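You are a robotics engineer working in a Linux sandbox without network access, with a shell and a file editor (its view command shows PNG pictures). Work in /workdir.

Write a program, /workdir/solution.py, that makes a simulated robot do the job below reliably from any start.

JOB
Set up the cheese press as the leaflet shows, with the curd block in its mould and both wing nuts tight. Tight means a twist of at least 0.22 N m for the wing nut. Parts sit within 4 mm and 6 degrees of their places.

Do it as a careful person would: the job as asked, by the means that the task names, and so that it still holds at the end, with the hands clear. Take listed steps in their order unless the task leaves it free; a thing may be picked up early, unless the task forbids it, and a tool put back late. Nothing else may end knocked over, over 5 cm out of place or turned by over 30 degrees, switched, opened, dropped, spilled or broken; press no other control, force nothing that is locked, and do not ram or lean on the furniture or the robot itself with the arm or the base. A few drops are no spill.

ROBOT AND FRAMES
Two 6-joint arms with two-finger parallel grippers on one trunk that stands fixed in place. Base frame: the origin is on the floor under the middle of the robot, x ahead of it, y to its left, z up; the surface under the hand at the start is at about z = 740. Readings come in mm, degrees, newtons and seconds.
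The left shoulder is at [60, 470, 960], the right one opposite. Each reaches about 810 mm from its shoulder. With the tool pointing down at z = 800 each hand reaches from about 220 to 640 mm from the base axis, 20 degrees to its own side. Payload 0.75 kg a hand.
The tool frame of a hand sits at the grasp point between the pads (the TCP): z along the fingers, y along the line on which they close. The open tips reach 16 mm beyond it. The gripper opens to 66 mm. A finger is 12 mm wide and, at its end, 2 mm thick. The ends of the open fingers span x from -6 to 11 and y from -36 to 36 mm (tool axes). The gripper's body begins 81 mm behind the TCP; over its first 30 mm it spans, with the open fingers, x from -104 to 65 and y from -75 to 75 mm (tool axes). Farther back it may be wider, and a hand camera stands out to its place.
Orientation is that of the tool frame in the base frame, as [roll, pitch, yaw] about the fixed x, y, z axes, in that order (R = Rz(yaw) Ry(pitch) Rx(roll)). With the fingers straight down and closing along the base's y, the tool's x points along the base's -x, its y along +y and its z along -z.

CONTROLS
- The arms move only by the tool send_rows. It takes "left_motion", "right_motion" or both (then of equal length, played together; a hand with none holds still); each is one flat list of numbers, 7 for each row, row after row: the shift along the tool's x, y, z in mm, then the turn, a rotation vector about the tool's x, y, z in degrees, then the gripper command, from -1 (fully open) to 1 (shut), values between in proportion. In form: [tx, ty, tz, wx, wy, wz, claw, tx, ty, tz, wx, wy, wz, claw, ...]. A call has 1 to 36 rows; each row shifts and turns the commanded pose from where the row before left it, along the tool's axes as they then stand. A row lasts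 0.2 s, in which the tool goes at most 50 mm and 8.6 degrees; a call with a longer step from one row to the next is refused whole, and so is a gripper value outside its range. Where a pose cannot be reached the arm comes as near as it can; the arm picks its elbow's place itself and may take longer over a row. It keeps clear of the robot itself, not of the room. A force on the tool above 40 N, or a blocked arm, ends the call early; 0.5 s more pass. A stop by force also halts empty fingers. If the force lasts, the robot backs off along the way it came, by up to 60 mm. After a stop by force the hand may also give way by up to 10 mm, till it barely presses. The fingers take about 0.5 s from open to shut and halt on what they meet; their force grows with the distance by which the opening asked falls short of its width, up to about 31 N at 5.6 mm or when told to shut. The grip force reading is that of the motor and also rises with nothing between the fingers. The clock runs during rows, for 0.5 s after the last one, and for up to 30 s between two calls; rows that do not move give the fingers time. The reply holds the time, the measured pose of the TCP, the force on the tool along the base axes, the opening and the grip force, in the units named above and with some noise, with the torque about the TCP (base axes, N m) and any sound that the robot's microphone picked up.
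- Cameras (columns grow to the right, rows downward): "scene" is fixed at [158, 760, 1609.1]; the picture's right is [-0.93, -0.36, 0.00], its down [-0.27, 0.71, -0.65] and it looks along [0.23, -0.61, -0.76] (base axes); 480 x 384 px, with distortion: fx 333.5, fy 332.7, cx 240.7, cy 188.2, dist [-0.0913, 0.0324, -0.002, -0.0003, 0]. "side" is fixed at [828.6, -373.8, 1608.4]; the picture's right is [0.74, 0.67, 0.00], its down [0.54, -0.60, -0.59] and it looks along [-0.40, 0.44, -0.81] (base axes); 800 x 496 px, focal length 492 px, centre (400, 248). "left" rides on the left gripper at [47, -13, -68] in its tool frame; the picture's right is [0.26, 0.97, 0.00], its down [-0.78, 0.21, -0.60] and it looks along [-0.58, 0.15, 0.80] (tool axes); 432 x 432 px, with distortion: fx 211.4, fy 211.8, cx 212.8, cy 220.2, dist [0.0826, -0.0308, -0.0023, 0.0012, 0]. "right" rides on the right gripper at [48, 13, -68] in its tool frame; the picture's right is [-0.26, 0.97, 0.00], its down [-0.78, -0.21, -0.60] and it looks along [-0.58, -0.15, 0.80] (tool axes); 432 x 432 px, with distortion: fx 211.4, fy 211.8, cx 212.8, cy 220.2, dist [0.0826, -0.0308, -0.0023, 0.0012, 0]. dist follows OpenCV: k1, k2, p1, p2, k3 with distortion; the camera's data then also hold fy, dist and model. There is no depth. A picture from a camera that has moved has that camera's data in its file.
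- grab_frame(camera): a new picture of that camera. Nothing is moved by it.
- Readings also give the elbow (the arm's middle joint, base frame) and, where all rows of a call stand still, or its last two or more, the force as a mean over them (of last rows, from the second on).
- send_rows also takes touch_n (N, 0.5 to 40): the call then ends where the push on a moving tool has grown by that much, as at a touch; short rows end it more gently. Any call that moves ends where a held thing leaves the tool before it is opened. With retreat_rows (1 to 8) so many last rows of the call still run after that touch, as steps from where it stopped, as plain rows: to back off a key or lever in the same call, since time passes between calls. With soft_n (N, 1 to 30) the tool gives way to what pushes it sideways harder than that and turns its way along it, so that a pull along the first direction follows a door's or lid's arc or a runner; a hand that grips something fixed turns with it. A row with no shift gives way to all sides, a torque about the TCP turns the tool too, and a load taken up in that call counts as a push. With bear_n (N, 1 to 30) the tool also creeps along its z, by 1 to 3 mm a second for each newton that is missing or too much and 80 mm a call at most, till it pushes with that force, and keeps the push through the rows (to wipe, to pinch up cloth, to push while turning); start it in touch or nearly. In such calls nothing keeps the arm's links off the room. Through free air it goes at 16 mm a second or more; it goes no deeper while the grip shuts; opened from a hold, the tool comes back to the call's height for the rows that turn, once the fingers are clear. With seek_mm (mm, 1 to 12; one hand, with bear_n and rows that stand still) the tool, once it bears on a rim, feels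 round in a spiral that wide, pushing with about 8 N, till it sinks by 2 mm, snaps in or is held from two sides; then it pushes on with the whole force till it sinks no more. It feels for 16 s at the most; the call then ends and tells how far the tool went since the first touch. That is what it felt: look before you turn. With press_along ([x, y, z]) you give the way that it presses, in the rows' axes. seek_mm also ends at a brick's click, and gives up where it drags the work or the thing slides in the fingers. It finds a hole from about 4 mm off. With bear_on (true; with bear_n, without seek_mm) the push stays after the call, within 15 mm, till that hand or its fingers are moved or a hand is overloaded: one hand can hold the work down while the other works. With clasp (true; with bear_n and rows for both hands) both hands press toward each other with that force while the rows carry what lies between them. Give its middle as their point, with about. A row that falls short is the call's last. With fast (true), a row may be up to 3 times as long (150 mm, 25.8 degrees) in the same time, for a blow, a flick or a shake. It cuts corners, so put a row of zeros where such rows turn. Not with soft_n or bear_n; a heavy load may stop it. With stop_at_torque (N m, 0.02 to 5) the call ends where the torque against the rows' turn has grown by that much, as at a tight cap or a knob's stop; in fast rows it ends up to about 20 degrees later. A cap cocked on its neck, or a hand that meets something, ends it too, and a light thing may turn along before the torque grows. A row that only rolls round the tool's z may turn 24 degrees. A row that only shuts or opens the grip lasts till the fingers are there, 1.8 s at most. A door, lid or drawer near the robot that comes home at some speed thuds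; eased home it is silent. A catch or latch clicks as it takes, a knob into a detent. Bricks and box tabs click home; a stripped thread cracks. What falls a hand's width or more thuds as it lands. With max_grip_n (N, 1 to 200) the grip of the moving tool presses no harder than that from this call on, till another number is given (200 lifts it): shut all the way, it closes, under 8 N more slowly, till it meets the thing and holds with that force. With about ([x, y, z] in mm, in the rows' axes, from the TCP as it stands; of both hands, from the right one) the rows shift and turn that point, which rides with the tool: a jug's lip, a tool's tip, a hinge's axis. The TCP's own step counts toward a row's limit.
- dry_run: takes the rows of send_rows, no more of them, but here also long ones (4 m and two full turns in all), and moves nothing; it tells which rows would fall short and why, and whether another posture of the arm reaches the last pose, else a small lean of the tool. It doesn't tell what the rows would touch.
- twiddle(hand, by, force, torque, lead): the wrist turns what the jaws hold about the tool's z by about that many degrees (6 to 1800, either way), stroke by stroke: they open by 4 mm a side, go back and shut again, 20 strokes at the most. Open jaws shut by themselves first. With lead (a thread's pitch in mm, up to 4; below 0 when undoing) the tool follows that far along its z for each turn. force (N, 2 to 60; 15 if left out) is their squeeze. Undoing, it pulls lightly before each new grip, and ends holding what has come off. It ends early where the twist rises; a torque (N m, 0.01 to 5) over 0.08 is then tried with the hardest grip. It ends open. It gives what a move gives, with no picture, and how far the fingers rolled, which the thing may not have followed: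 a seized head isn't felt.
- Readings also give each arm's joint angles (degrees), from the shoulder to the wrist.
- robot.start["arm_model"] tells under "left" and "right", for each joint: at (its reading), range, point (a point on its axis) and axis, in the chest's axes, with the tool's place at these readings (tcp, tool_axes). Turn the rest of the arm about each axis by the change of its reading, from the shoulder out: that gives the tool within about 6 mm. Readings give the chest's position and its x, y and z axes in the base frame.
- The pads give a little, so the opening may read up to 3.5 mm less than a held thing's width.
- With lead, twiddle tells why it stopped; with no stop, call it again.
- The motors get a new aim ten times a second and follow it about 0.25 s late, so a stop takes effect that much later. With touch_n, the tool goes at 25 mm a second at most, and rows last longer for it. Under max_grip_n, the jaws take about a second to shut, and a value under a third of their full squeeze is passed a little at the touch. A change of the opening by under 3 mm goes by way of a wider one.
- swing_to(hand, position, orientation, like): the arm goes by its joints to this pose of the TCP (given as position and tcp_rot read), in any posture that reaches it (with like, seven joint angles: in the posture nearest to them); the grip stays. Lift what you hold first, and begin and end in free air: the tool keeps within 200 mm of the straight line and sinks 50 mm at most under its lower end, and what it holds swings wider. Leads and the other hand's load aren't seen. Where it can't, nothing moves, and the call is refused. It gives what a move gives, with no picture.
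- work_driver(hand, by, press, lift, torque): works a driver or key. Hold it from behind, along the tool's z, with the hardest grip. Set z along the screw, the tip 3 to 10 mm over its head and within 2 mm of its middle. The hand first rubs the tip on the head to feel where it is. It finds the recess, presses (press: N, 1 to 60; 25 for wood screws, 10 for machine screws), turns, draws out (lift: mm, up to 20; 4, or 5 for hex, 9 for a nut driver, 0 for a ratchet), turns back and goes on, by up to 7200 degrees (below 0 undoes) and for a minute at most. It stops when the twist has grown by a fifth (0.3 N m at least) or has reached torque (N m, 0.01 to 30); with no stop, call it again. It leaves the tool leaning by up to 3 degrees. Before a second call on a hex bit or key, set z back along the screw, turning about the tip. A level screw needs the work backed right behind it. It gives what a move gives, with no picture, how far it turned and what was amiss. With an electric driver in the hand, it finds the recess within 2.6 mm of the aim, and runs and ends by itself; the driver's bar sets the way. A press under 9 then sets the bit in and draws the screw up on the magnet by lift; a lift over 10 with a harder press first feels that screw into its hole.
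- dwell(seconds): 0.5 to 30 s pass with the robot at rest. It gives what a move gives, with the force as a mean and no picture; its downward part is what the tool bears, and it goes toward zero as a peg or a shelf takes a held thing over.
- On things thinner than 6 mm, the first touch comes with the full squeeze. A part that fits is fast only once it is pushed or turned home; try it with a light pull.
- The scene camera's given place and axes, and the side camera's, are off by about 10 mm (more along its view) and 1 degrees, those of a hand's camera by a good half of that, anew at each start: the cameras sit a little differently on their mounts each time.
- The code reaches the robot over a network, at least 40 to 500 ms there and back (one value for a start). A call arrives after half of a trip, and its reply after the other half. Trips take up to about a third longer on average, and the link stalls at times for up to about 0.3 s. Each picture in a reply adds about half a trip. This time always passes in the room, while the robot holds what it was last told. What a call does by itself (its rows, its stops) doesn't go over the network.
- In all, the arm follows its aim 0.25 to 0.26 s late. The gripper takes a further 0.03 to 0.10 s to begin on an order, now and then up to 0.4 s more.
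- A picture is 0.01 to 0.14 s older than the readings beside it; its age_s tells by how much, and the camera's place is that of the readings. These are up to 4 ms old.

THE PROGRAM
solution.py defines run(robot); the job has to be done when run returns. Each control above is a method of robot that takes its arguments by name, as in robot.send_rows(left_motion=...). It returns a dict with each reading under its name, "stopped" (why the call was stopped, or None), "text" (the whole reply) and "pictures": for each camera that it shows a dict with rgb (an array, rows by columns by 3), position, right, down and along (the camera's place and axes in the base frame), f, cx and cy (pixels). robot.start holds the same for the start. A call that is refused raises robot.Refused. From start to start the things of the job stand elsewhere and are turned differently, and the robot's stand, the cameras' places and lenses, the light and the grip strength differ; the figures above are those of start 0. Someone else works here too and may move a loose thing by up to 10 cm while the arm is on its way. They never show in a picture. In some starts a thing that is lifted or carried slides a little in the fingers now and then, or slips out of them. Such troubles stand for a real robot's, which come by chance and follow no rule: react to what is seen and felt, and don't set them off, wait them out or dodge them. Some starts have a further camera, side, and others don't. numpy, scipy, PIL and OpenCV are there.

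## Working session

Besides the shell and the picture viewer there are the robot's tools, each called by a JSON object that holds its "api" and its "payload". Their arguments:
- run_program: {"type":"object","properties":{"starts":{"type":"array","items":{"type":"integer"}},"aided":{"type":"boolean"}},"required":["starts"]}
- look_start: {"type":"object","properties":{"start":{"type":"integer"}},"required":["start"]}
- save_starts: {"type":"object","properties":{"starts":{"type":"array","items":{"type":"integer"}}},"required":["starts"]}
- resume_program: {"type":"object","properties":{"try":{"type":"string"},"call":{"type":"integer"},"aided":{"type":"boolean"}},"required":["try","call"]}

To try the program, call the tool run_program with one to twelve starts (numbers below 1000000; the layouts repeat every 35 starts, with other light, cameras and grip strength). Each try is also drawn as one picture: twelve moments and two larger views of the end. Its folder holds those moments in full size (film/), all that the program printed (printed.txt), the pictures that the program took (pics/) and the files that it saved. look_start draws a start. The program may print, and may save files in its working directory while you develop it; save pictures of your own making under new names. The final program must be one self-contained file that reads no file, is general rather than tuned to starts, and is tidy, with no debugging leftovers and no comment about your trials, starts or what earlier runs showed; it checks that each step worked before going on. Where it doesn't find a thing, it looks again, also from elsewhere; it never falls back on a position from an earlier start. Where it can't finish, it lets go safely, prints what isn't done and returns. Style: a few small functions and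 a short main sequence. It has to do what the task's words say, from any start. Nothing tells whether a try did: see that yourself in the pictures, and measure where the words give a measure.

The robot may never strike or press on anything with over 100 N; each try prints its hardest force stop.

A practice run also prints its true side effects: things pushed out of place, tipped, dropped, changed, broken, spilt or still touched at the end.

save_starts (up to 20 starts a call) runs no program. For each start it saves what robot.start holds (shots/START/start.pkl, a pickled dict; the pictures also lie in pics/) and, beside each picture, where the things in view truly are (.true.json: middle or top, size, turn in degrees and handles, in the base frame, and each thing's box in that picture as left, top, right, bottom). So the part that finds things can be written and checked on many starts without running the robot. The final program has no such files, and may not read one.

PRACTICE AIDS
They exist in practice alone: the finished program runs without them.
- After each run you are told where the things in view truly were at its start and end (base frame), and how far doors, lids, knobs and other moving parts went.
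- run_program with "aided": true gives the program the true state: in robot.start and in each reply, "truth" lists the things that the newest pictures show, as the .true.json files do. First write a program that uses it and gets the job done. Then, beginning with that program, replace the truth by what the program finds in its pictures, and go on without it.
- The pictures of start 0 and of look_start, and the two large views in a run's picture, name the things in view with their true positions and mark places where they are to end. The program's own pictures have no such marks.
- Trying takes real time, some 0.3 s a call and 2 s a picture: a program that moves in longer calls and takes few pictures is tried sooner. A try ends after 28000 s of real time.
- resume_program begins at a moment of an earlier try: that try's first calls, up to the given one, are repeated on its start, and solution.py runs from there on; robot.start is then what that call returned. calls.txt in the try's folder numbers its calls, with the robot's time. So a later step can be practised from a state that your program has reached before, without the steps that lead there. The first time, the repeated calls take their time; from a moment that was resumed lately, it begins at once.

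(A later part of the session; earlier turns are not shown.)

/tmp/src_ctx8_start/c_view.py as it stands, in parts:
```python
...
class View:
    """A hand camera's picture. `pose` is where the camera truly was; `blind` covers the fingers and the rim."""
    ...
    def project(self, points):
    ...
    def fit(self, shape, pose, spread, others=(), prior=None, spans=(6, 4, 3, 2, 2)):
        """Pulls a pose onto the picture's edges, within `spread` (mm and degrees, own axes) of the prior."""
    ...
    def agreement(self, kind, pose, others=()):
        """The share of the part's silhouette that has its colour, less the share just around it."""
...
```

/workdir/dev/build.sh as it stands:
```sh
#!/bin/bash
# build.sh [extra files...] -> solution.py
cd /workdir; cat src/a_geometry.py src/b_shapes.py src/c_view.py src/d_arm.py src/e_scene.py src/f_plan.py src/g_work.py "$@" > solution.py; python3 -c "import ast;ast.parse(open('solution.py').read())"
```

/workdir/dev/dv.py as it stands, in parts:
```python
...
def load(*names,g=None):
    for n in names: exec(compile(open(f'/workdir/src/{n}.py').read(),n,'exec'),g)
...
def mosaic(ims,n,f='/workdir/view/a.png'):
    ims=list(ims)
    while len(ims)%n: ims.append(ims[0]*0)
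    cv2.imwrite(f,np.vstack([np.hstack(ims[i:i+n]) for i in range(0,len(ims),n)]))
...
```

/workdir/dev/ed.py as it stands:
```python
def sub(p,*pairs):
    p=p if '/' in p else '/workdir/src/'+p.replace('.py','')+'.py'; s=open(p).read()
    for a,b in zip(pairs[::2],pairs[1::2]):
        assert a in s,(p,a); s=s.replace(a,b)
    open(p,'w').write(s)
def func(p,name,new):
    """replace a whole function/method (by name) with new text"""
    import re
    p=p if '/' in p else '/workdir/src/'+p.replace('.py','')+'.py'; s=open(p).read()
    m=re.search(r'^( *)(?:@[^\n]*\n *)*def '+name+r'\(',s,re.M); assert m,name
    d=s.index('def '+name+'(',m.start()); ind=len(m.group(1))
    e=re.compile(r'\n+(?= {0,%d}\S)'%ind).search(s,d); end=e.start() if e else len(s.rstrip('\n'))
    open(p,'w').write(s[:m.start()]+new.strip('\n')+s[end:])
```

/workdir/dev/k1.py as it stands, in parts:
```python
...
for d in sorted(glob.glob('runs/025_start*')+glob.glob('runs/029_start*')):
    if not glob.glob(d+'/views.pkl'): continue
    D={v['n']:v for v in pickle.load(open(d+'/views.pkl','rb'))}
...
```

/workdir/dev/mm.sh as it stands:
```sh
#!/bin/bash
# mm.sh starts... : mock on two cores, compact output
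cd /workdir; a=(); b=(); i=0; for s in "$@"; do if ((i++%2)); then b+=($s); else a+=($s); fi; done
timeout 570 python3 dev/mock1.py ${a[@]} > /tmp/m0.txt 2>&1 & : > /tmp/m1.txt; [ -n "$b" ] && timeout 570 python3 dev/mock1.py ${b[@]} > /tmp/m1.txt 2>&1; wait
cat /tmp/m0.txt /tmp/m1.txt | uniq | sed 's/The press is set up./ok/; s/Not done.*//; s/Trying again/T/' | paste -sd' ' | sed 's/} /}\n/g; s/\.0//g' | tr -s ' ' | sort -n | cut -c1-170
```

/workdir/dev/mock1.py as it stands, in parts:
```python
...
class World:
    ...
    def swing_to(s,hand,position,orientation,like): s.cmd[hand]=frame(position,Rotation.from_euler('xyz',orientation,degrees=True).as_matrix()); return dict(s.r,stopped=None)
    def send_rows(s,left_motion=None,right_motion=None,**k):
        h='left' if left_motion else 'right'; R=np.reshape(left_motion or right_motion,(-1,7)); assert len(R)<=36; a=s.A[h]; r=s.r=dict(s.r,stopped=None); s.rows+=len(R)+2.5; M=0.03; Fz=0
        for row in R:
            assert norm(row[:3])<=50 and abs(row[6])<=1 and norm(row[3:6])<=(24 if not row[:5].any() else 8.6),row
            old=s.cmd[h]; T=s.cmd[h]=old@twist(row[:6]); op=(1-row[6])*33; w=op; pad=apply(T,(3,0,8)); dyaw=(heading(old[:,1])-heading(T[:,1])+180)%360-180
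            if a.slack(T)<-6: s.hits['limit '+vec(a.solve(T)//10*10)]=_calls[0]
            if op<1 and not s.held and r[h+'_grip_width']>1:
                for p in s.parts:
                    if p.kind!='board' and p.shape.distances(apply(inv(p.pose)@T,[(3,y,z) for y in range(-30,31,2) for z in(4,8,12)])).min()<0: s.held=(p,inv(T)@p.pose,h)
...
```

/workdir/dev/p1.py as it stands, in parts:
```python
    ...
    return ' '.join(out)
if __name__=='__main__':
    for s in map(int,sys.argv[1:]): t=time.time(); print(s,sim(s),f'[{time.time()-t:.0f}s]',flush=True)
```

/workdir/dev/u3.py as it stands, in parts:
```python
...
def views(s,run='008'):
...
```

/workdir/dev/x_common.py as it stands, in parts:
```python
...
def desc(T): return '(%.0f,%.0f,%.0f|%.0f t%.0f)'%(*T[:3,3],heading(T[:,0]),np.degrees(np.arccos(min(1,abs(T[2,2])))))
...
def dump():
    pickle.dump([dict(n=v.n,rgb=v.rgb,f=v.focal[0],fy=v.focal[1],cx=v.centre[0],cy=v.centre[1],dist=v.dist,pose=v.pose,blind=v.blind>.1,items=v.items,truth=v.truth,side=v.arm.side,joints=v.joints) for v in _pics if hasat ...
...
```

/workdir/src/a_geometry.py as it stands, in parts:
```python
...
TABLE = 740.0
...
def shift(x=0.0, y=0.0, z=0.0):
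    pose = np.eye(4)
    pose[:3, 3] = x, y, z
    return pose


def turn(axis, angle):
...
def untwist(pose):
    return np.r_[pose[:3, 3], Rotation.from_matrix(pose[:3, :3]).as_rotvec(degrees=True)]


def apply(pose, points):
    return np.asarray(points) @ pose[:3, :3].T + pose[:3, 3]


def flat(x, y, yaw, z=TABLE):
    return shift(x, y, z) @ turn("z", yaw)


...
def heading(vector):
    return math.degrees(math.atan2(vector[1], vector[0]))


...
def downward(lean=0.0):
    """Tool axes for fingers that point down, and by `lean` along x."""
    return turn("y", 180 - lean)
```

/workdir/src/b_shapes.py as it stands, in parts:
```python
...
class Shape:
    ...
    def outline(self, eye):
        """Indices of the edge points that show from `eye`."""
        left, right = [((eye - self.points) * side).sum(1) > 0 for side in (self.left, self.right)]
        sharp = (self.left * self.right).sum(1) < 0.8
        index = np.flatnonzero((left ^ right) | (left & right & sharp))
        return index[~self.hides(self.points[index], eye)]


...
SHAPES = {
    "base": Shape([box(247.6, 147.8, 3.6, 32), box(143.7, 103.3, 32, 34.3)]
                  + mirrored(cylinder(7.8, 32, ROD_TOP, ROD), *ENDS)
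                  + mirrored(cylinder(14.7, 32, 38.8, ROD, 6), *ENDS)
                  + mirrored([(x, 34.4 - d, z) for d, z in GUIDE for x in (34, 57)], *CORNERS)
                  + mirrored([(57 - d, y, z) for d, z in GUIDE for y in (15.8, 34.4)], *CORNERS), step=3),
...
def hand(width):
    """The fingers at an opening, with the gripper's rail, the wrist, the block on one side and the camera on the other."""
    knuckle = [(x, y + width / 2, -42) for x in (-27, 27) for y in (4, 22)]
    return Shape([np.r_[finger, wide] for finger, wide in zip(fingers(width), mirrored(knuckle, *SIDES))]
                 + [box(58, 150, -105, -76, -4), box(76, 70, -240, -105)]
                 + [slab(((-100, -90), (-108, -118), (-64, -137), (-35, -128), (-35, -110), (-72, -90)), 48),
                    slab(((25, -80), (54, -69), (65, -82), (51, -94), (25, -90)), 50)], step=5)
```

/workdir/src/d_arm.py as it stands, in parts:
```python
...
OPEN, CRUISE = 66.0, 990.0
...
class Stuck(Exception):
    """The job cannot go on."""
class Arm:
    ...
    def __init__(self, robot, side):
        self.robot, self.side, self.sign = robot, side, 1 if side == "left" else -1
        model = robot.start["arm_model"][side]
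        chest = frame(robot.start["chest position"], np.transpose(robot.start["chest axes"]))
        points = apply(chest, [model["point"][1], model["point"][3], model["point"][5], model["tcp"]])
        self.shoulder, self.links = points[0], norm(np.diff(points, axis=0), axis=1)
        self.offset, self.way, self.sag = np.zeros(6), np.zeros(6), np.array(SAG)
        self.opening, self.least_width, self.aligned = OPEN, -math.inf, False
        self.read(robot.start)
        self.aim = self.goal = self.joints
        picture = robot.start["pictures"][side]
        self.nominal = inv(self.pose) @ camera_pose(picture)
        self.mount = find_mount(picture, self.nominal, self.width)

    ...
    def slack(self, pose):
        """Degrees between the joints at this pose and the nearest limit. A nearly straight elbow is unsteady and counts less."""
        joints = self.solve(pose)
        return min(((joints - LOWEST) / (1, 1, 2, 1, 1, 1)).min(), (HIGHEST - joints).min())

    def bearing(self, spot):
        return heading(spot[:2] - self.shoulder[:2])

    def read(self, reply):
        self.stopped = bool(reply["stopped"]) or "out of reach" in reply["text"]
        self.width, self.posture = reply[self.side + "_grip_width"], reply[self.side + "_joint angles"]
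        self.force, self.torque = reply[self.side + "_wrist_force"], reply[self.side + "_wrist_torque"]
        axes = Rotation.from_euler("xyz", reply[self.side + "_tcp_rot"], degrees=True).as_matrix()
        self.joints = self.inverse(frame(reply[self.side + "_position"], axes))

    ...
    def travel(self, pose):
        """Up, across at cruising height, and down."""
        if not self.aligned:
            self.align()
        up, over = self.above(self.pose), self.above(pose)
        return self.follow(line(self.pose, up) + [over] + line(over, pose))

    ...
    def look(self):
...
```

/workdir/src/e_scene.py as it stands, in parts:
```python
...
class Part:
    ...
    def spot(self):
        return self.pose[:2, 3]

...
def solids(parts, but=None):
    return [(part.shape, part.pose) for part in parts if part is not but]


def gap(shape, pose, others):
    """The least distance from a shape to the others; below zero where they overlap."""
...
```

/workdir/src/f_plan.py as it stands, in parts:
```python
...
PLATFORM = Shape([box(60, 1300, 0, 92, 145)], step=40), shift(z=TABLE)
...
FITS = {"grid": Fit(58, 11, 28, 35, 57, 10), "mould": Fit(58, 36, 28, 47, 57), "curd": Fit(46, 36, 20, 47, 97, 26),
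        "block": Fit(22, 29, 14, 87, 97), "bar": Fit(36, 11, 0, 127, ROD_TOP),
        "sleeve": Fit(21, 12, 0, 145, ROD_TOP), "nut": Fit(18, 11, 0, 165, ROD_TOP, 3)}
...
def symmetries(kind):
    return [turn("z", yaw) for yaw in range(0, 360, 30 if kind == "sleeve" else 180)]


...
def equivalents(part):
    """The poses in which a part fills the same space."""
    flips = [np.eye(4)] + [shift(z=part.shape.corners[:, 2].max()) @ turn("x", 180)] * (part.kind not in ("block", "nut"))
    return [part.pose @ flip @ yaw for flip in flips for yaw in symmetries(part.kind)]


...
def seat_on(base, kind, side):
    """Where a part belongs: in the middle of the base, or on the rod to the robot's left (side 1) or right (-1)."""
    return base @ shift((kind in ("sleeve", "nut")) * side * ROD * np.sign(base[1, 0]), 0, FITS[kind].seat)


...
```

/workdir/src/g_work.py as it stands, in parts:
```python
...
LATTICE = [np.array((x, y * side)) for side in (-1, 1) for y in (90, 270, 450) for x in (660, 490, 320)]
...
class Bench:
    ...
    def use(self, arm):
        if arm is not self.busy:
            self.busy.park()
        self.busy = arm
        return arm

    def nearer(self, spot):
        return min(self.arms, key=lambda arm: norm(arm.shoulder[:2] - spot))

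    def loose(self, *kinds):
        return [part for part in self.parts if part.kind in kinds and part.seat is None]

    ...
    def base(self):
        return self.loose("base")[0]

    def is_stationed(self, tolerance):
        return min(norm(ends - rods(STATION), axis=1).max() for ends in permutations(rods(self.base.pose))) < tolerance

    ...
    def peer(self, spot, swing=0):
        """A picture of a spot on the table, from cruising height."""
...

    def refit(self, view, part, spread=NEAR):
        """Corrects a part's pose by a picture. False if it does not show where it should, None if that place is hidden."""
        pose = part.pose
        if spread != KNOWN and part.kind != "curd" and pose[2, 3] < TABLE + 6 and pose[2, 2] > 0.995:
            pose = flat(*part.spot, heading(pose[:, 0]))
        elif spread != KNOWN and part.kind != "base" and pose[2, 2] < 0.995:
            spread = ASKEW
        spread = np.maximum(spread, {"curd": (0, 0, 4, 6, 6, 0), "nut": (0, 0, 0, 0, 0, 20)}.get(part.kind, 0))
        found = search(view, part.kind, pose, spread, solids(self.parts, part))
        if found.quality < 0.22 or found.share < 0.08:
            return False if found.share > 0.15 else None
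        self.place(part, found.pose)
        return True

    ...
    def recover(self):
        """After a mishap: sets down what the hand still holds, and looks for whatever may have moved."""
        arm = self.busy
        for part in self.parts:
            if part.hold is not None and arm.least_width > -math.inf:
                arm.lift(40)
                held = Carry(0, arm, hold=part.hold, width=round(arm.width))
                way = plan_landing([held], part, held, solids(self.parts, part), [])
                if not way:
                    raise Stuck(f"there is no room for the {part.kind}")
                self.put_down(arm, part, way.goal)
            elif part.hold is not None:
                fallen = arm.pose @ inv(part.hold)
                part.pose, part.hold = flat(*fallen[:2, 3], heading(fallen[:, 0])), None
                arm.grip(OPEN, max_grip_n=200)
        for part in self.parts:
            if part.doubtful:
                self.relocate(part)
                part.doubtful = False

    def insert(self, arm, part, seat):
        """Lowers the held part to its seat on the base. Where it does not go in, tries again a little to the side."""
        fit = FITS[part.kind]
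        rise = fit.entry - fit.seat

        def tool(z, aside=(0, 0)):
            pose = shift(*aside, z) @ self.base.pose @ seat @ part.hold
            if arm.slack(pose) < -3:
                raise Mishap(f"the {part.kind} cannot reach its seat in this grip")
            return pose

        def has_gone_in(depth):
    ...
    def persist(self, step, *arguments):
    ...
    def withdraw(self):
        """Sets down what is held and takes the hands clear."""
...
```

```bash
cd /workdir; (dev/mm.sh 18 19 20 21 22 23 24 25 26 27 28 29 30 31 32 33 34 > /tmp/mm2.txt 2>&1 &) ; sleep 3; python3 - <<'E'
import sys; sys.path.insert(0,'dev')
from ed import *
sub('g_work','''    def refit(self''','''    def stoop(self, spot, swing):
        """A picture of a spot on the table, from as close as the hand can safely come."""
        arm, others = self.use(self.nearer(spot)), solids(self.parts) + [PLATFORM]
        for back, lean in product(range(90, 250, 20), (0, 15, -15, 30, 45)):
            tool = flat(*spot, arm.bearing(spot) + swing, TABLE + 20) @ downward(lean) @ shift(15, 0, -back)
            if arm.slack(tool) > 5 and gap(hand(OPEN), tool, others) > 25:
                arm.travel(tool)
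                return arm.look()
        return self.peer(spot, swing)

    def refit(self''',
'''                self.relocate(part)
                part.doubtful = False
''','''                self.relocate(part)
                part.doubtful = False
                if part.kind in FITS and part.kind != "nut":
                    self.adopt(part)

    def adopt(self, part):
        """A part may have come to rest just where it belongs."""
        for side, pose, yaw in product((1, -1), equivalents(part), symmetries(part.kind)):
            seat = seat_on(self.base.pose, part.kind, side) @ yaw
            error = untwist(inv(seat) @ pose)
            if norm(error[:2]) < 4.5 and abs(error[2]) < 3.5 and norm(error[3:5]) < 4 and abs(error[5]) < 6 + 10 * (part.kind == "sleeve"):
                part.pose, part.seat = seat, inv(self.base.pose) @ seat
                return
''')
E
cat > dev/x_drop.py <<'E'

# ---- dev: injected drops
_plan=dict(left=None); _rng=[None]; _count={}; _events=[]
TRUTH_GUIDED=True; DROP_P=(1,.25,0)
class Dropper:
    def __init__(s,r): s.r=r; s.start=r.start; s.Refused=r.Refused
    def __getattr__(s,n): return getattr(s.r,n)
    def send_rows(s,**k):
        h='left' if 'left_motion' in k else 'right'; R=np.reshape(k[h+'_motion'],(-1,7)).copy()
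        if _plan['left'] is not None and R[0,6]>.99:
            if _plan.get('frac') is not None: _plan['left']=int(_plan.pop('frac')*len(R))
            if _plan['left']<len(R):
                i=_plan['left']; _plan['left']=None; R=R[:i+2]; R[i:,6]=max(1-2*(_plan['w']+8)/66,-1)
                if len(R)-i<2: R=np.r_[R,[[0,0,0,0,0,0,R[-1,6]]]]
                s.r.send_rows(**{h+'_motion':R.ravel().tolist()}); r=s.r.send_rows(**{h+'_motion':[0,0,0,0,0,0,R[-1,6]]}); _calls[0]+=1
                return dict(r,stopped='injected slip',**{h+'_grip_width':0.0})
            _plan['left']-=len(R)
        return s.r.send_rows(**k)
_insert=Bench.insert
def insert(self,arm,part,seat):
    n=_count[id(part)]=_count.get(id(part),-1)+1; g=_rng[0]
    if g.random()<DROP_P[min(n,2)]:
        _plan.update(w=arm.width,left=0,frac=None)
        if g.random()<.7: _plan['frac']=g.random()**.5*.999
        else:
            _plan['left']=None; c=self.carry
            def carry(*a): del self.carry; c(*a); _plan['left']=0
            self.carry=carry
    try: return _insert(self,arm,part,seat)
    finally: _plan['left']=None; vars(self).pop('carry',None)
Bench.insert=insert
def true_item(self,part,views):
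    T=[t for v in views[::-1] for k,t in v.truth if k==part.kind and not any(o is not part and o.kind==k and norm(apply(o.pose,(0,0,_MID[k]))-t['centre'])<14 for o in self.parts)]
    return T[0] if T else None
def true_pose(self,part,views,t):
    others=solids(self.parts,part); out=[]
    B=[t for v in views for k,t in v.truth if k=='base']; c=np.array(t['centre'],float)
    if B: c[:2]+=(self.base.spot-B[0]['centre'][:2])*(norm(c[:2]-self.base.spot)<200)
    if t['tilt']<3 or t['tilt']>177: Rs=[turn('z',t['yaw'])@turn('x',t['tilt'])]
    elif part.kind=='sleeve': Rs=[turn('z',f)@turn('y',t['tilt']) for f in range(0,360,15)]
    else:
        Rs=[]
        for f in range(0,360,15):
            Rs+=[R for R in [min((turn('z',f)@turn('y',t['tilt'])@turn('z',p) for p in range(0,180,3)),key=lambda R:abs((heading(R[:,0])-t['yaw']+90)%180-90)+20*abs(R[2,0]))]]
        if 60<t['tilt']<130: Rs+=[turn('z',t['yaw']+d)@turn('x',t['tilt']) for d in(0,180)]
    for R in Rs:
        p0=pose=shift(*c)@R@shift(z=-_MID[part.kind]); q=[]
        for v in list(views[-3:])*2:
            s=v.fit(part.shape,pose,(1.5,1.5,1.5,3,3,3),others,None,(4,2,2)); pose=s.pose; q.append(s.quality+.5*v.agreement(part.kind,pose,others))
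        out.append((np.mean(q[-3:])-norm(untwist(inv(p0)@pose))/60,pose))
    q,pose=max(out,key=lambda o:o[0])
    if t['tilt']<2: pose=flat(*pose[:2,3],heading(pose[:,0]),c[2]-_MID[part.kind])
    return q,pose
_relocate=Bench.relocate
def relocate(self,part):
    if part.kind not in FITS or not self.loose('base') or not self.is_stationed(40): return _relocate(self,part)
    p0=part.pose; spot=part.spot.copy(); views=[self.peer(spot,s) for s in(0,40,-40)]; wide=3
    t=true_item(self,part,views)
    for s in LATTICE:
        if t: break
        views.append(self.peer(s)); t=true_item(self,part,views)
    if not t: raise Stuck('lost')
    c=np.array(t['centre'][:2])
    if norm(c-spot)>130: views+=[self.peer(c,s) for s in(0,35)]
    if norm(c-self.base.spot)<170:
        other=[a for a in self.arms if a is not self.nearer(c)][0]; self.nearer=lambda s:other
        views.append(self.peer(c)); del self.nearer
    wide=len(views); part.pose=flat(*c,0,t['centre'][2]-_MID[part.kind]); c=c+_rng[0].normal(size=2)*5
    views+=[self.stoop(c,s) for s in(0,50,-50)]; t=true_item(self,part,views)
    q,part.pose=true_pose(self,part,views,t)
    _events.append(dict(kind=part.kind,start=p0,views=[v.n for v in views],wide=wide,truth=t,pose=part.pose,known=[(o.kind,o.pose,o.seat is not None) for o in self.parts if o is not part]))
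    pickle.dump(_events,open('events.pkl','wb'))
    log('EVENT',len(_events)-1,part.kind,'from',desc(p0),'true',t['centre'],t['yaw'],'t',t['tilt'],'fit',desc(part.pose),'q%.2f'%q,'rel',vec(apply(inv(self.base.pose),t['centre'])))
    for v in views: v.items.append((part.kind,part.pose))
if TRUTH_GUIDED: Bench.relocate=relocate
def _run(robot):
    _rng[0]=np.random.default_rng(int(robot.start['pictures']['scene']['rgb'].sum()))
    bench=Bench(Dropper(robot))
    for s in (bench.survey,bench.uncover_grid,bench.fetch_base): bench.persist(s)
    for a in [(k,) for k in("grid","mould","curd","block","bar")]+[('sleeve',-1),('sleeve',1),('nut',-1),('nut',1)]:
        try: bench.persist(bench.install,*a)
        except Exception as e:
            print('skip',a,repr(e))
            for p in bench.parts: p.doubtful=False
            if a[0] not in('sleeve','nut'): break
    bench.withdraw()
E
sleep 200; cat /tmp/mm2.txt
```

```text
18 ok calls 561 sim 735 cpu 15 picks 10 tows 2 pulls 2 {}
19 ok calls 621 sim 831 cpu 19 picks 13 tows 2 pulls 2 {'bar hits nut': 278}
20 ok calls 589 sim 781 cpu 15 picks 13 tows 2 pulls 0 {}
21 ok calls 570 sim 770 cpu 17 picks 12 tows 2 pulls 0 {}
22 ok calls 549 sim 728 cpu 14 picks 11 tows 2 pulls 0 {'curd hits board': 174}
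23 ok calls 533 sim 706 cpu 13 picks 11 tows 1 pulls 1 {'bar hits sleeve': 215}
24 ok calls 582 sim 771 cpu 20 picks 13 tows 2 pulls 0 {}
25 ok calls 548 sim 722 cpu 11 picks 11 tows 2 pulls 0 {}
26 ok calls 602 sim 813 cpu 22 picks 13 tows 2 pulls 1 {'curd hits board': 156}
27 ok calls 583 sim 776 cpu 15 picks 12 tows 2 pulls 1 {'bar hits nut': 242}
28 ok calls 563 sim 745 cpu 21 picks 12 tows 2 pulls 0 {}
29 ok calls 570 sim 776 cpu 17 picks 12 tows 2 pulls 0 {}
30 ok calls 568 sim 785 cpu 20 picks 11 tows 2 pulls 1 {'curd hits board': 156, 'bar hits nut': 225}
31 ok calls 581 sim 763 cpu 16 picks 12 tows 2 pulls 1 {}
32 ok calls 529 sim 714 cpu 17 picks 10 tows 2 pulls 0 {}
33 ok calls 545 sim 743 cpu 16 picks 10 tows 2 pulls 1 {}
34 ok calls 585 sim 779 cpu 22 picks 13 tows 2 pulls 0 {}
```

```bash
cd /workdir; grep -n "def stoop\|def adopt" src/g_work.py; wc -l dev/x_drop.py; dev/build.sh dev/x_common.py dev/x_drop.py; tail -5 solution.py; ls runs | tail -3
```

```text
56:    def stoop(self, spot, swing):
208:    def adopt(self, part):
86 dev/x_drop.py
        except Exception as e:
            print('skip',a,repr(e))
            for p in bench.parts: p.doubtful=False
            if a[0] not in('sleeve','nut'): break
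    bench.withdraw()
030_start43
030_start44
031_start42
```

{"api": "run_program", "payload": {"starts": [56,57,58,59,60], "aided": true}}

```text
start 56: the program ran to its end; ended at 1306 s after 643 calls; force stops 0; side effects: none; picture: runs/032_start56/film.png
truly, at the start (base frame, mm): press base middle [385.0, 131.0, 827.0], turned 0.0 degrees; drain grid middle [587.0, 306.0, 746.0], turned 119.0 degrees; cheese mould middle [443.0, 327.0, 765.0], turned 169.0 degrees; curd block middle [378.0, 464.0, 772.0], turned -64.0 degrees; press block middle [287.0, -25.0, 760.0], turned 106.0 degrees; cross bar middle [622.0, -218.0, 749.0], turned -116.0 degrees; spacer sleeve middle [422.0, -114.0, 750.0], turned -158.0 degrees; spacer sleeve middle [465.0, -212.0, 750.0], turned -88.0 degrees; wing nut middle [555.0, 91.0, 752.0], turned -71.0 degrees; wing nut middle [517.0, -177.0, 752.0], turned -87.0 degrees; curd board middle [414.0, 433.0, 746.0], turned -87.0 degrees
truly, at the end (base frame, mm): press base middle [340.0, -51.0, 827.0], turned 130.0 degrees; drain grid middle [340.0, -50.0, 781.0], turned 130.0 degrees; cheese mould middle [341.0, -51.0, 812.0], turned 130.0 degrees; curd block middle [341.0, -54.0, 842.0], turned 130.0 degrees; press block middle [371.0, -277.0, 760.0], turned 33.0 degrees; cross bar middle [622.0, -218.0, 749.0], turned -116.0 degrees; spacer sleeve middle [274.0, -220.0, 750.0], turned -167.0 degrees; spacer sleeve middle [465.0, -212.0, 750.0], turned -88.0 degrees; wing nut middle [299.0, 263.0, 752.0], turned -177.0 degrees; wing nut middle [517.0, -177.0, 752.0], turned -87.0 degrees; curd board middle [414.0, 433.0, 746.0], turned -87.0 degrees
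Trying again: the part has left the fingers.
Trying again: the part has left the fingers.
Trying again: the part has left the fingers.
Trying again: the curd was not caught.
Trying again: the curd has moved.
Trying again: the curd was not caught.
Trying again: the curd was not caught.
Trying again: the curd was not caught.
Trying again: the curd was not caught.
Trying again: the curd was not caught.
Trying again: the curd was not caught.
Trying again: the curd was not caught.
Trying again: the curd is too far for this grip.
Trying again: the curd was not caught.
Trying again: the curd was not caught.
skip ('curd',) Stuck('the curd is out of reach')

start 57: the program ran to its end; ended at 1344 s after 806 calls; force stops 0; side effects: cp follower was dropped, not set down; cp bar was dropped, not set down; cp curd was dropped, not set down; picture: runs/032_start57/film.png
truly, at the start (base frame, mm): press base middle [548.0, 136.0, 827.0], turned -63.0 degrees; drain grid middle [612.0, 366.0, 746.0], turned -99.0 degrees; cheese mould middle [312.0, 266.0, 765.0], turned -82.0 degrees; curd block middle [490.0, 543.0, 767.0], turned -43.0 degrees; press block middle [329.0, -35.0, 760.0], turned 27.0 degrees; cross bar middle [626.0, -122.0, 749.0], turned -169.0 degrees; spacer sleeve middle [482.0, -205.0, 750.0], turned -115.0 degrees; spacer sleeve middle [430.0, -220.0, 750.0], turned 172.0 degrees; wing nut middle [346.0, 150.0, 752.0], turned -41.0 degrees; wing nut middle [440.0, -279.0, 752.0], turned 126.0 degrees; curd board middle [594.0, 553.0, 746.0], turned -74.0 degrees
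truly, at the end (base frame, mm): press base middle [339.0, -46.0, 827.0], turned -54.0 degrees; drain grid middle [338.0, -46.0, 781.0], turned -54.0 degrees; cheese mould middle [339.0, -46.0, 812.0], turned -54.0 degrees; curd block middle [339.0, -43.0, 807.0], turned -55.0 degrees; press block middle [337.0, -46.0, 847.0], turned -55.0 degrees; cross bar middle [416.0, 25.0, 749.0], turned 126.0 degrees; spacer sleeve middle [482.0, -205.0, 750.0], turned -115.0 degrees; spacer sleeve middle [430.0, -220.0, 750.0], turned 172.0 degrees; wing nut middle [420.0, 322.0, 752.0], turned -23.0 degrees; wing nut middle [440.0, -279.0, 752.0], turned 126.0 degrees; curd board middle [594.0, 553.0, 746.0], turned -74.0 degrees
Trying again: the block has moved.
Trying again: the part has left the fingers.
Trying again: the part has left the fingers.
Trying again: the mould was not caught.
Trying again: the part has left the fingers.
Trying again: the part has left the fingers.
Trying again: the part has left the fingers.
Trying again: the block has shifted in the fingers.
Trying again: the part has left the fingers.
skip ('bar',) Stuck('the bar is out of reach')

start 58: the program ran to its end; ended at 418 s after 237 calls; force stops 0; side effects: none; picture: runs/032_start58/film.png
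truly, at the start (base frame, mm): press base middle [377.0, 25.0, 827.0], turned -4.0 degrees; drain grid middle [606.0, 129.0, 746.0], turned 90.0 degrees; cheese mould middle [442.0, 261.0, 765.0], turned -25.0 degrees; curd block middle [666.0, 450.0, 768.0], turned 154.0 degrees; press block middle [382.0, -142.0, 760.0], turned -44.0 degrees; cross bar middle [649.0, -171.0, 749.0], turned -93.0 degrees; spacer sleeve middle [575.0, -121.0, 750.0], turned -18.0 degrees; spacer sleeve middle [539.0, -63.0, 750.0], turned 86.0 degrees; wing nut middle [496.0, -259.0, 752.0], turned 30.0 degrees; wing nut middle [440.0, -319.0, 752.0], turned 139.0 degrees
truly, at the end (base frame, mm): press base middle [337.0, -47.0, 827.0], turned -48.0 degrees; drain grid middle [334.0, -44.0, 792.0], turned -47.0 degrees; cheese mould middle [442.0, 261.0, 765.0], turned -25.0 degrees; curd block middle [666.0, 450.0, 768.0], turned 154.0 degrees; press block middle [306.0, -278.0, 760.0], turned 39.0 degrees; cross bar middle [649.0, -171.0, 749.0], turned -93.0 degrees; spacer sleeve middle [575.0, -121.0, 750.0], turned -18.0 degrees; spacer sleeve middle [539.0, -63.0, 750.0], turned 86.0 degrees; wing nut middle [496.0, -259.0, 752.0], turned 30.0 degrees; wing nut middle [440.0, -319.0, 752.0], turned 139.0 degrees
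Trying again: the part has left the fingers.
Trying again: the part has left the fingers.
Trying again: the part has left the fingers.
skip ('grid',) Stuck('the grid is out of reach')

start 59: the program ran to its end; ended at 436 s after 241 calls; force stops 0; side effects: none; picture: runs/032_start59/film.png
truly, at the start (base frame, mm): press base middle [469.0, 110.0, 827.0], turned 4.0 degrees; drain grid middle [588.0, 311.0, 746.0], turned -1.0 degrees; cheese mould middle [258.0, 199.0, 765.0], turned 107.0 degrees; curd block middle [477.0, 319.0, 760.0], turned -72.0 degrees; press block middle [354.0, -107.0, 760.0], turned 10.0 degrees; cross bar middle [700.0, -174.0, 749.0], turned -170.0 degrees; spacer sleeve middle [450.0, -42.0, 750.0], turned -36.0 degrees; spacer sleeve middle [400.0, -30.0, 750.0], turned 2.0 degrees; wing nut middle [472.0, -96.0, 752.0], turned 141.0 degrees; wing nut middle [370.0, -254.0, 752.0], turned -15.0 degrees
truly, at the end (base frame, mm): press base middle [341.0, -55.0, 827.0], turned 128.0 degrees; drain grid middle [339.0, -59.0, 792.0], turned -52.0 degrees; cheese mould middle [258.0, 199.0, 765.0], turned 107.0 degrees; curd block middle [477.0, 319.0, 760.0], turned -72.0 degrees; press block middle [448.0, -346.0, 760.0], turned 17.0 degrees; cross bar middle [700.0, -174.0, 749.0], turned -170.0 degrees; spacer sleeve middle [272.0, -218.0, 750.0], turned 162.0 degrees; spacer sleeve middle [339.0, -309.0, 750.0], turned -34.0 degrees; wing nut middle [477.0, -257.0, 752.0], turned 33.0 degrees; wing nut middle [370.0, -254.0, 752.0], turned -15.0 degrees; curd board middle [470.0, 470.0, 746.0], turned -90.0 degrees
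Trying again: the nut does not show where it was.
Trying again: the part has left the fingers.
skip ('grid',) Stuck('the grid is out of reach')

start 60: the program ran to its end; ended at 932 s after 425 calls; force stops 0; side effects: none; picture: runs/032_start60/film.png
truly, at the start (base frame, mm): press base middle [480.0, -80.0, 827.0], turned -90.0 degrees; drain grid middle [482.0, 165.0, 746.0], turned -100.0 degrees; cheese mould middle [305.0, 134.0, 765.0], turned -20.0 degrees; curd block middle [592.0, 203.0, 760.0], turned 17.0 degrees; press block middle [327.0, -131.0, 760.0], turned 178.0 degrees; cross bar middle [578.0, -495.0, 749.0], turned 137.0 degrees; spacer sleeve middle [611.0, -107.0, 750.0], turned -123.0 degrees; spacer sleeve middle [270.0, -350.0, 750.0], turned -76.0 degrees; wing nut middle [389.0, -352.0, 752.0], turned 174.0 degrees; wing nut middle [350.0, -409.0, 752.0], turned 58.0 degrees; curd board middle [495.0, 302.0, 746.0], turned -101.0 degrees
truly, at the end (base frame, mm): 
Trying again: the part has left the fingers.
Trying again: the part has left the fingers.
Trying again: the part has left the fingers.
Trying again: the fingers do not get round the mould.
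Trying again: the mould does not show where it was.
Trying again: the mould does not show where it was.
Trying again: the mould does not show where it was.
skip ('mould',) Stuck('lost')
```

```bash
cd /workdir; for s in 56 57 58 59 60; do echo == $s; grep -h "EVENT\|!!\| pick \|draw_near" runs/032_start$s/trace.txt | cut -c1-170 | awk 'NR<=34'; done
```

```text
== 56
  30   pick block(285,-28,740|106 t0) R0 c1.8 ->(360,-280,740|32 t0)
  51   pick nut(555,88,740|109 t0) L20 c10.0 ->(300,260,740|4 t0)
  74   pick sleeve(419,-117,740|-1 t0) R0 c1.2 ->(270,-220,740|50 t0)
 178   pick grid(587,301,740|119 t0) L20 c1.8 ->(339,-53,777|-51 t1)
 193    !! Mishap the part has left the fingers 
 215   EVENT 0 grid from (336,-53,740|-50 t0) true [339.0, -51.0, 781.0] 130.0 t 0 fit (337,-51,775|129 t0) q1.24 rel [1.0 -1.3 39.1]
 218   pick mould(443,323,740|168 t0) L10 c0.3 ->(339,-53,789|-51 t1)
 228    !! Mishap the part has left the fingers 
 247   EVENT 1 mould from (398,15,740|-43 t0) true [438.0, 82.0, 765.0] 145.0 t 0 fit (436,80,740|145 t0) q1.19 rel [40.5 -163.5 25.4]
 249   pick mould(436,80,740|145 t0) L10 c0.3 ->(337,-53,787|-51 t0)
 280   pick curd(379,461,750|116 t2) L10 c2.5 ->(337,-52,787|-51 t0)
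 304    !! Mishap the part has left the fingers 
 326   EVENT 2 curd from (332,-54,740|-51 t0) true [340.0, -54.0, 842.0] 130.0 t 42 fit (327,-63,827|129 t46) q0.84 rel [-2.4 -0.9 100.3]
 326   pick curd(327,-63,827|129 t46) L20 c35.2 ->(510,20,740|92 t0)
 344    !! Mishap the curd was not caught 
 361   EVENT 3 curd from (328,-64,826|129 t42) true [343.0, -51.0, 843.0] 130.0 t 35 fit (331,-60,825|129 t34) q0.91 rel [-2.0 -5.1 101.3]
 361   pick curd(331,-60,825|129 t34) L10 c31.1 ->(480,20,740|-41 t0)
 364    !! Mishap the curd has moved 
 381   EVENT 4 curd from (326,-46,840|-51 t35) true [343.0, -51.0, 843.0] 130.0 t 35 fit (331,-60,827|130 t38) q0.87 rel [-2.0 -5.1 101.3]
 381   pick curd(331,-60,827|130 t38) L20 c28.7 ->(510,-10,740|-44 t0)
 401    !! Mishap the curd was not caught 
 418   EVENT 5 curd from (332,-63,825|-51 t35) true [342.0, -53.0, 842.0] 130.0 t 36 fit (330,-62,829|129 t31) q0.84 rel [-2.9 -3.0 100.3]
 418   pick curd(330,-62,829|129 t31) R10 c11.4 ->(450,-370,740|14 t0)
 429    !! Mishap the curd was not caught 
 445   EVENT 6 curd from (328,-62,827|-50 t35) true [342.0, -52.0, 842.0] 130.0 t 40 fit (328,-64,830|129 t41) q0.73 rel [-2.2 -3.7 100.3]
 445   pick curd(328,-64,830|129 t41) R90 c11.5 ->(450,-370,740|14 t0)
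 453    !! Mishap the curd was not caught 
 470   EVENT 7 curd from (351,-42,859|-50 t40) true [342.0, -53.0, 842.0] 130.0 t 40 fit (328,-62,828|129 t45) q0.81 rel [-2.9 -3.0 100.3]
 470   pick curd(328,-62,828|129 t45) L0 c33.1 ->(480,50,740|-84 t0)
 482    !! Mishap the curd was not caught 
 499   EVENT 8 curd from (329,-64,825|-50 t39) true [342.0, -53.0, 842.0] 130.0 t 38 fit (329,-62,827|129 t41) q0.82 rel [-2.9 -3.0 100.3]
 499   pick curd(329,-62,827|129 t41) L10 c32.8 ->(480,20,740|-41 t0)
 510    !! Mishap the curd was not caught 
 527   EVENT 9 curd from (330,-64,825|-51 t37) true [342.0, -53.0, 842.0] 130.0 t 36 fit (330,-61,827|129 t40) q0.94 rel [-2.9 -3.0 100.3]
== 57
  30   pick block(331,-35,740|27 t0) R0 c2.1 ->(330,-310,740|31 t0)
  32    !! Mishap the block has moved 
  34   pick block(331,-86,738|28 t1) R0 c1.7 ->(330,-310,740|31 t0)
  56   pick nut(347,150,740|138 t0) L0 c1.2 ->(420,320,740|-23 t0)
 244   pick grid(612,367,740|81 t0) L20 c1.8 ->(339,-46,775|-54 t0)
 253    !! Mishap the part has left the fingers 
 268   EVENT 0 grid from (563,212,740|38 t0) true [585.0, 279.0, 746.0] -118.0 t 0 fit (586,278,740|-118 t0) q1.31 rel [117.1 -390.4 7.1]
 270   pick grid(586,278,740|-118 t0) L20 c1.8 ->(341,-47,776|-54 t0)
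 297   pick mould(312,266,740|98 t0) L10 c0.3 ->(341,-47,788|-54 t1)
 307    !! Mishap the part has left the fingers 
 326   EVENT 1 mould from (368,85,740|-70 t0) true [343.0, 120.0, 769.0] -49.0 t 90 fit (363,135,769|-49 t90) q1.37 rel [132.9 -101.4 28.3]
 326   pick mould(363,135,769|-49 t90) L90 c3.5 ->(390,170,740|-42 t0)
 359   EVENT 2 mould from (393,168,740|-42 t0) true [405.0, 174.0, 769.0] -42.0 t 90 fit (423,191,768|-42 t90) q1.30 rel [139.5 -183.4 28.9]
 359   pick mould(423,191,768|-42 t90) L90 c3.3 ->(420,200,740|-37 t0)
 392   EVENT 3 mould from (423,199,740|-36 t0) true [427.0, 202.0, 769.0] -35.0 t 90 fit (414,181,769|145 t90) q1.24 rel [148.9 -217.7 29.1]
 392   pick mould(414,181,769|145 t90) L90 c3.3 ->(420,170,740|-40 t0)
 401    !! Mishap the mould was not caught 
 413   EVENT 4 mould from (442,222,769|-35 t90) true [427.0, 202.0, 769.0] -35.0 t 90 fit (414,181,768|145 t90) q1.24 rel [148.9 -217.7 29.1]
 413   pick mould(414,181,768|145 t90) L90 c3.3 ->(420,170,740|-40 t0)
 448   EVENT 5 mould from (423,168,740|-39 t0) true [427.0, 173.0, 769.0] -37.0 t 90 fit (413,152,769|143 t90) q1.24 rel [125.6 -200.5 29.0]
 448   pick mould(413,152,769|143 t90) L90 c3.3 ->(420,170,740|-40 t0)
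 481   EVENT 6 mould from (425,169,740|-38 t0) true [421.0, 166.0, 765.0] -37.0 t 0 fit (422,165,740|-37 t0) q1.06 rel [123.5 -191.5 24.9]
 483   pick mould(422,165,740|-37 t0) L10 c0.3 ->(341,-47,788|-54 t0)
 517   pick curd(494,546,745|137 t10) L10 c2.5 ->(341,-47,788|-53 t0)
 531    !! Mishap the part has left the fingers 
 546   EVENT 7 curd from (493,543,740|137 t0) true [484.0, 538.0, 767.0] -41.0 t 20 fit (489,543,746|-41 t20) q1.07 rel [385.3 -463.1 29.2]
 548   pick curd(489,543,746|-41 t20) L0 c3.0 ->(340,-47,788|-54 t0)
 562    !! Mishap the part has left the fingers 
 582   EVENT 8 curd from (339,-48,740|-54 t0) true [395.0, -6.0, 794.0] -51.0 t 5 fit (394,-7,772|129 t6) q1.06 rel [-0.2 -68.2 53.0]
 585   pick curd(394,-7,772|129 t6) L10 c10.4 ->(340,-46,788|-53 t0)
 627   pick block(331,-309,740|30 t1) R0 c0.5 ->(341,-47,828|126 t0)
 636    !! Mishap the part has left the fingers 
 655   EVENT 9 block from (347,-61,740|119 t0) true [225.0, -100.0, 775.0] 0.0 t 21 fit (219,-99,757|0 t20) q0.89 rel [24.8 124.1 34.3]
 657   pick block(219,-99,757|0 t20) R10 c0.6 ->(340,-46,827|126 t0)
== 58
  30   pick block(378,-143,740|136 t0) R0 c1.8 ->(300,-280,740|38 t0)
  40    !! Mishap the part has left the fingers 
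  45   pick block(387,-140,740|-48 t1) R0 c1.9 ->(300,-280,740|38 t0)
 146   pick grid(604,128,740|90 t0) L30 c7.1 ->(420,440,740|40 t0)
 172   pick grid(424,441,740|41 t1) L20 c1.8 ->(333,-47,777|-48 t0)
 180    !! Mishap the part has left the fingers 
 195   EVENT 0 grid from (425,439,740|-140 t0) true [427.0, 441.0, 746.0] 40.0 t 0 fit (423,440,740|40 t0) q1.34 rel [-300.4 395.3 3.2]
 197   pick grid(423,440,740|40 t0) L20 c1.8 ->(334,-47,775|-48 t0)
 213    !! Mishap the part has left the fingers 
 235   EVENT 1 grid from (331,-46,740|-48 t0) true [334.0, -44.0, 792.0] -47.0 t 12 fit (330,-42,786|133 t13) q1.40 rel [-2.3 2.3 50.5]
 235   draw_near grid(330,-42,786|133 t13)
 235    !! Stuck the grid is out of reach 
== 59
  30   pick block(352,-104,740|11 t0) R0 c1.7 ->(450,-340,740|18 t0)
  53   pick nut(469,-91,740|143 t0) R0 c1.9 ->(480,-250,740|28 t0)
  55    !! Mishap the nut does not show where it was 
  59   pick nut(490,-181,740|-35 t0) R0 c1.3 ->(480,-250,740|28 t0)
  87   pick sleeve(446,-36,740|0 t0) R0 c1.8 ->(270,-220,740|50 t0)
 108   pick sleeve(396,-25,740|-1 t0) R0 c2.4 ->(330,-310,740|31 t0)
 209   pick grid(579,319,740|-0 t0) L20 c1.8 ->(338,-52,776|-51 t1)
 219    !! Mishap the part has left the fingers 
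 239   EVENT 0 grid from (333,-53,740|-52 t0) true [339.0, -59.0, 792.0] -52.0 t 22 fit (333,-54,785|129 t23) q1.16 rel [-6.6 3.9 50.8]
 239   draw_near grid(333,-54,785|129 t23)
 239    !! Stuck the grid is out of reach 
== 60
  30   pick mould(304,132,740|160 t0) L0 c0.7 ->(300,230,740|-45 t0)
  52   pick block(324,-134,740|-2 t0) R0 c1.8 ->(510,-310,740|20 t0)
 129   pick grid(482,162,740|80 t0) L20 c1.8 ->(339,-51,777|-51 t1)
 140    !! Mishap the part has left the fingers 
 162   EVENT 0 grid from (339,-52,740|-51 t0) true [340.0, -48.0, 781.0] 129.0 t 0 fit (337,-51,775|129 t0) q1.31 rel [1.7 -2.6 39.3]
 165   pick mould(305,229,741|-44 t0) L10 c0.3 ->(339,-51,789|-51 t0)
 176    !! Mishap the part has left the fingers 
 201   EVENT 1 mould from (348,-37,740|-50 t0) true [403.0, 100.0, 769.0] 67.0 t 90 fit (380,105,772|67 t88) q1.17 rel [77.1 -146.3 26.7]
 201   pick mould(380,105,772|67 t88) L90 c3.7 ->(390,140,740|-45 t0)
 233   EVENT 2 mould from (394,139,740|-44 t0) true [399.0, 145.0, 765.0] -44.0 t 0 fit (398,143,740|-44 t0) q0.86 rel [114.6 -171.6 22.6]
 235   pick mould(398,143,740|-44 t0) L10 c0.3 ->(338,-52,789|-51 t0)
 245    !! Mishap the part has left the fingers 
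 264   EVENT 3 mould from (381,16,740|-49 t0) true [417.0, 35.0, 765.0] -53.0 t 0 fit (416,29,740|-53 t0) q1.14 rel [17.9 -115.7 22.6]
 266   pick mould(416,29,740|-53 t0) L0 c9.9 ->(338,-52,789|-51 t0)
 274    !! Mishap the fingers do not get round the mould 
 290   EVENT 4 mould from (415,30,741|-53 t0) true [413.0, 34.0, 765.0] -50.0 t 0 fit (412,29,740|-51 t0) q1.16 rel [18.7 -112.0 22.4]
 290   draw_near mould(412,29,740|-51 t0)
 314   EVENT 5 mould from (385,63,741|-51 t1) true [393.0, 218.0, 791.0] -91.0 t 37 fit (394,200,771|89 t38) q0.27 rel [174.0 -212.8 47.6]
 314   pick mould(394,200,771|89 t38) L20 c0.8 ->(390,170,740|-42 t0)
 316    !! Mishap the mould does not show where it was 
 328   EVENT 6 mould from (394,200,771|-91 t38) true [353.0, 334.0, 793.0] -80.0 t 37 fit (359,317,772|-77 t38) q0.23 rel [289.2 -255.0 49.2]
 328   pick mould(359,317,772|-77 t38) L20 c1.2 ->(300,260,740|-41 t0)
 330    !! Mishap the mould does not show where it was 
 342   EVENT 7 mould from (359,317,772|-77 t38) true [291.0, 446.0, 818.0] -67.0 t 36 fit (292,431,798|111 t36) q0.22 rel [415.3 -277.7 73.8]
 342   pick mould(292,431,798|111 t36) L20 c1.3 ->(390,470,740|0 t0)
 344    !! Mishap the mould does not show where it was 
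 356   EVENT 8 mould from (292,431,798|-69 t36) true [281.0, 531.0, 769.0] -105.0 t 90 fit (262,536,767|74 t90) q0.62 rel [487.4 -323.5 24.4]
 356   pick mould(262,536,767|74 t90) L90 c4.2 ->(390,530,740|10 t0)
 423   !! Stuck lost 
```

```bash
cd /workdir; cat > dev/ev.py <<'E'
# ev.py 032_56:2,3 ... [-w all views] [-n no overlay]: zoomed views of drop events -> view/a.png
import sys; sys.path.insert(0,'dev')
from dv import *
def events(r):
    d=f'/workdir/runs/{r.split("_")[0]}_start{r.split("_")[1]}/'; V={x['n']:x for x in pickle.load(open(d+'views.pkl','rb'))}
    E=pickle.load(open(d+'events.pkl','rb'))
    for e in E: e['V']=[V[n] for n in e['views']]
    return E
def mkview(d): v=View(d); v.pose=d['pose']; v.blind=d['blind'].astype(np.float32); return v
def crop(v,items,c3,rad,size=240,label=''):
    c=v.project(c3); r=rad*v.focal[0]/max(apply(inv(v.pose),c3)[2],30); s=size/2/r; M=np.array([[-s,0,size/2+s*c[0]],[0,-s,size/2+s*c[1]]])
    im=cv2.warpAffine(v.rgb[...,::-1].copy(),M,(size,size),flags=cv2.INTER_CUBIC)
    for sh,T,col in items:
        for u in v.outline(sh,T)[1]: cv2.circle(im,tuple(((M@np.r_[u,1])*8).round().astype(int).tolist()),3,col,-1,cv2.LINE_AA,3)
    cv2.putText(im,label,(3,size-6),0,.4,(0,0,255),1,cv2.LINE_AA); return im
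if __name__=='__main__':
    ims=[]; opt=[a for a in sys.argv[1:] if a[0]=='-']
    for a in sys.argv[1:]:
        if a[0]=='-': continue
        r,n=a.split(':'); E=events(r)
        for k in n.split(','):
            e=E[int(k)]; V=e['V']; V=[V[0]]+V[-4:]
            ims+=[crop(mkview(d),[] if '-n' in opt else [(SHAPES[e['kind']],e['pose'],(0,255,0))],np.array(e['truth']['centre'],float),SHAPES[e['kind']].radius*1.1+25,label=f'{r}:{k}') for d in V]
    mosaic(ims,5)
E
python3 dev/ev.py 032_56:2 032_57:1,9 032_58:1 032_59:0 032_60:3 -n
```

```text
(no output)
```

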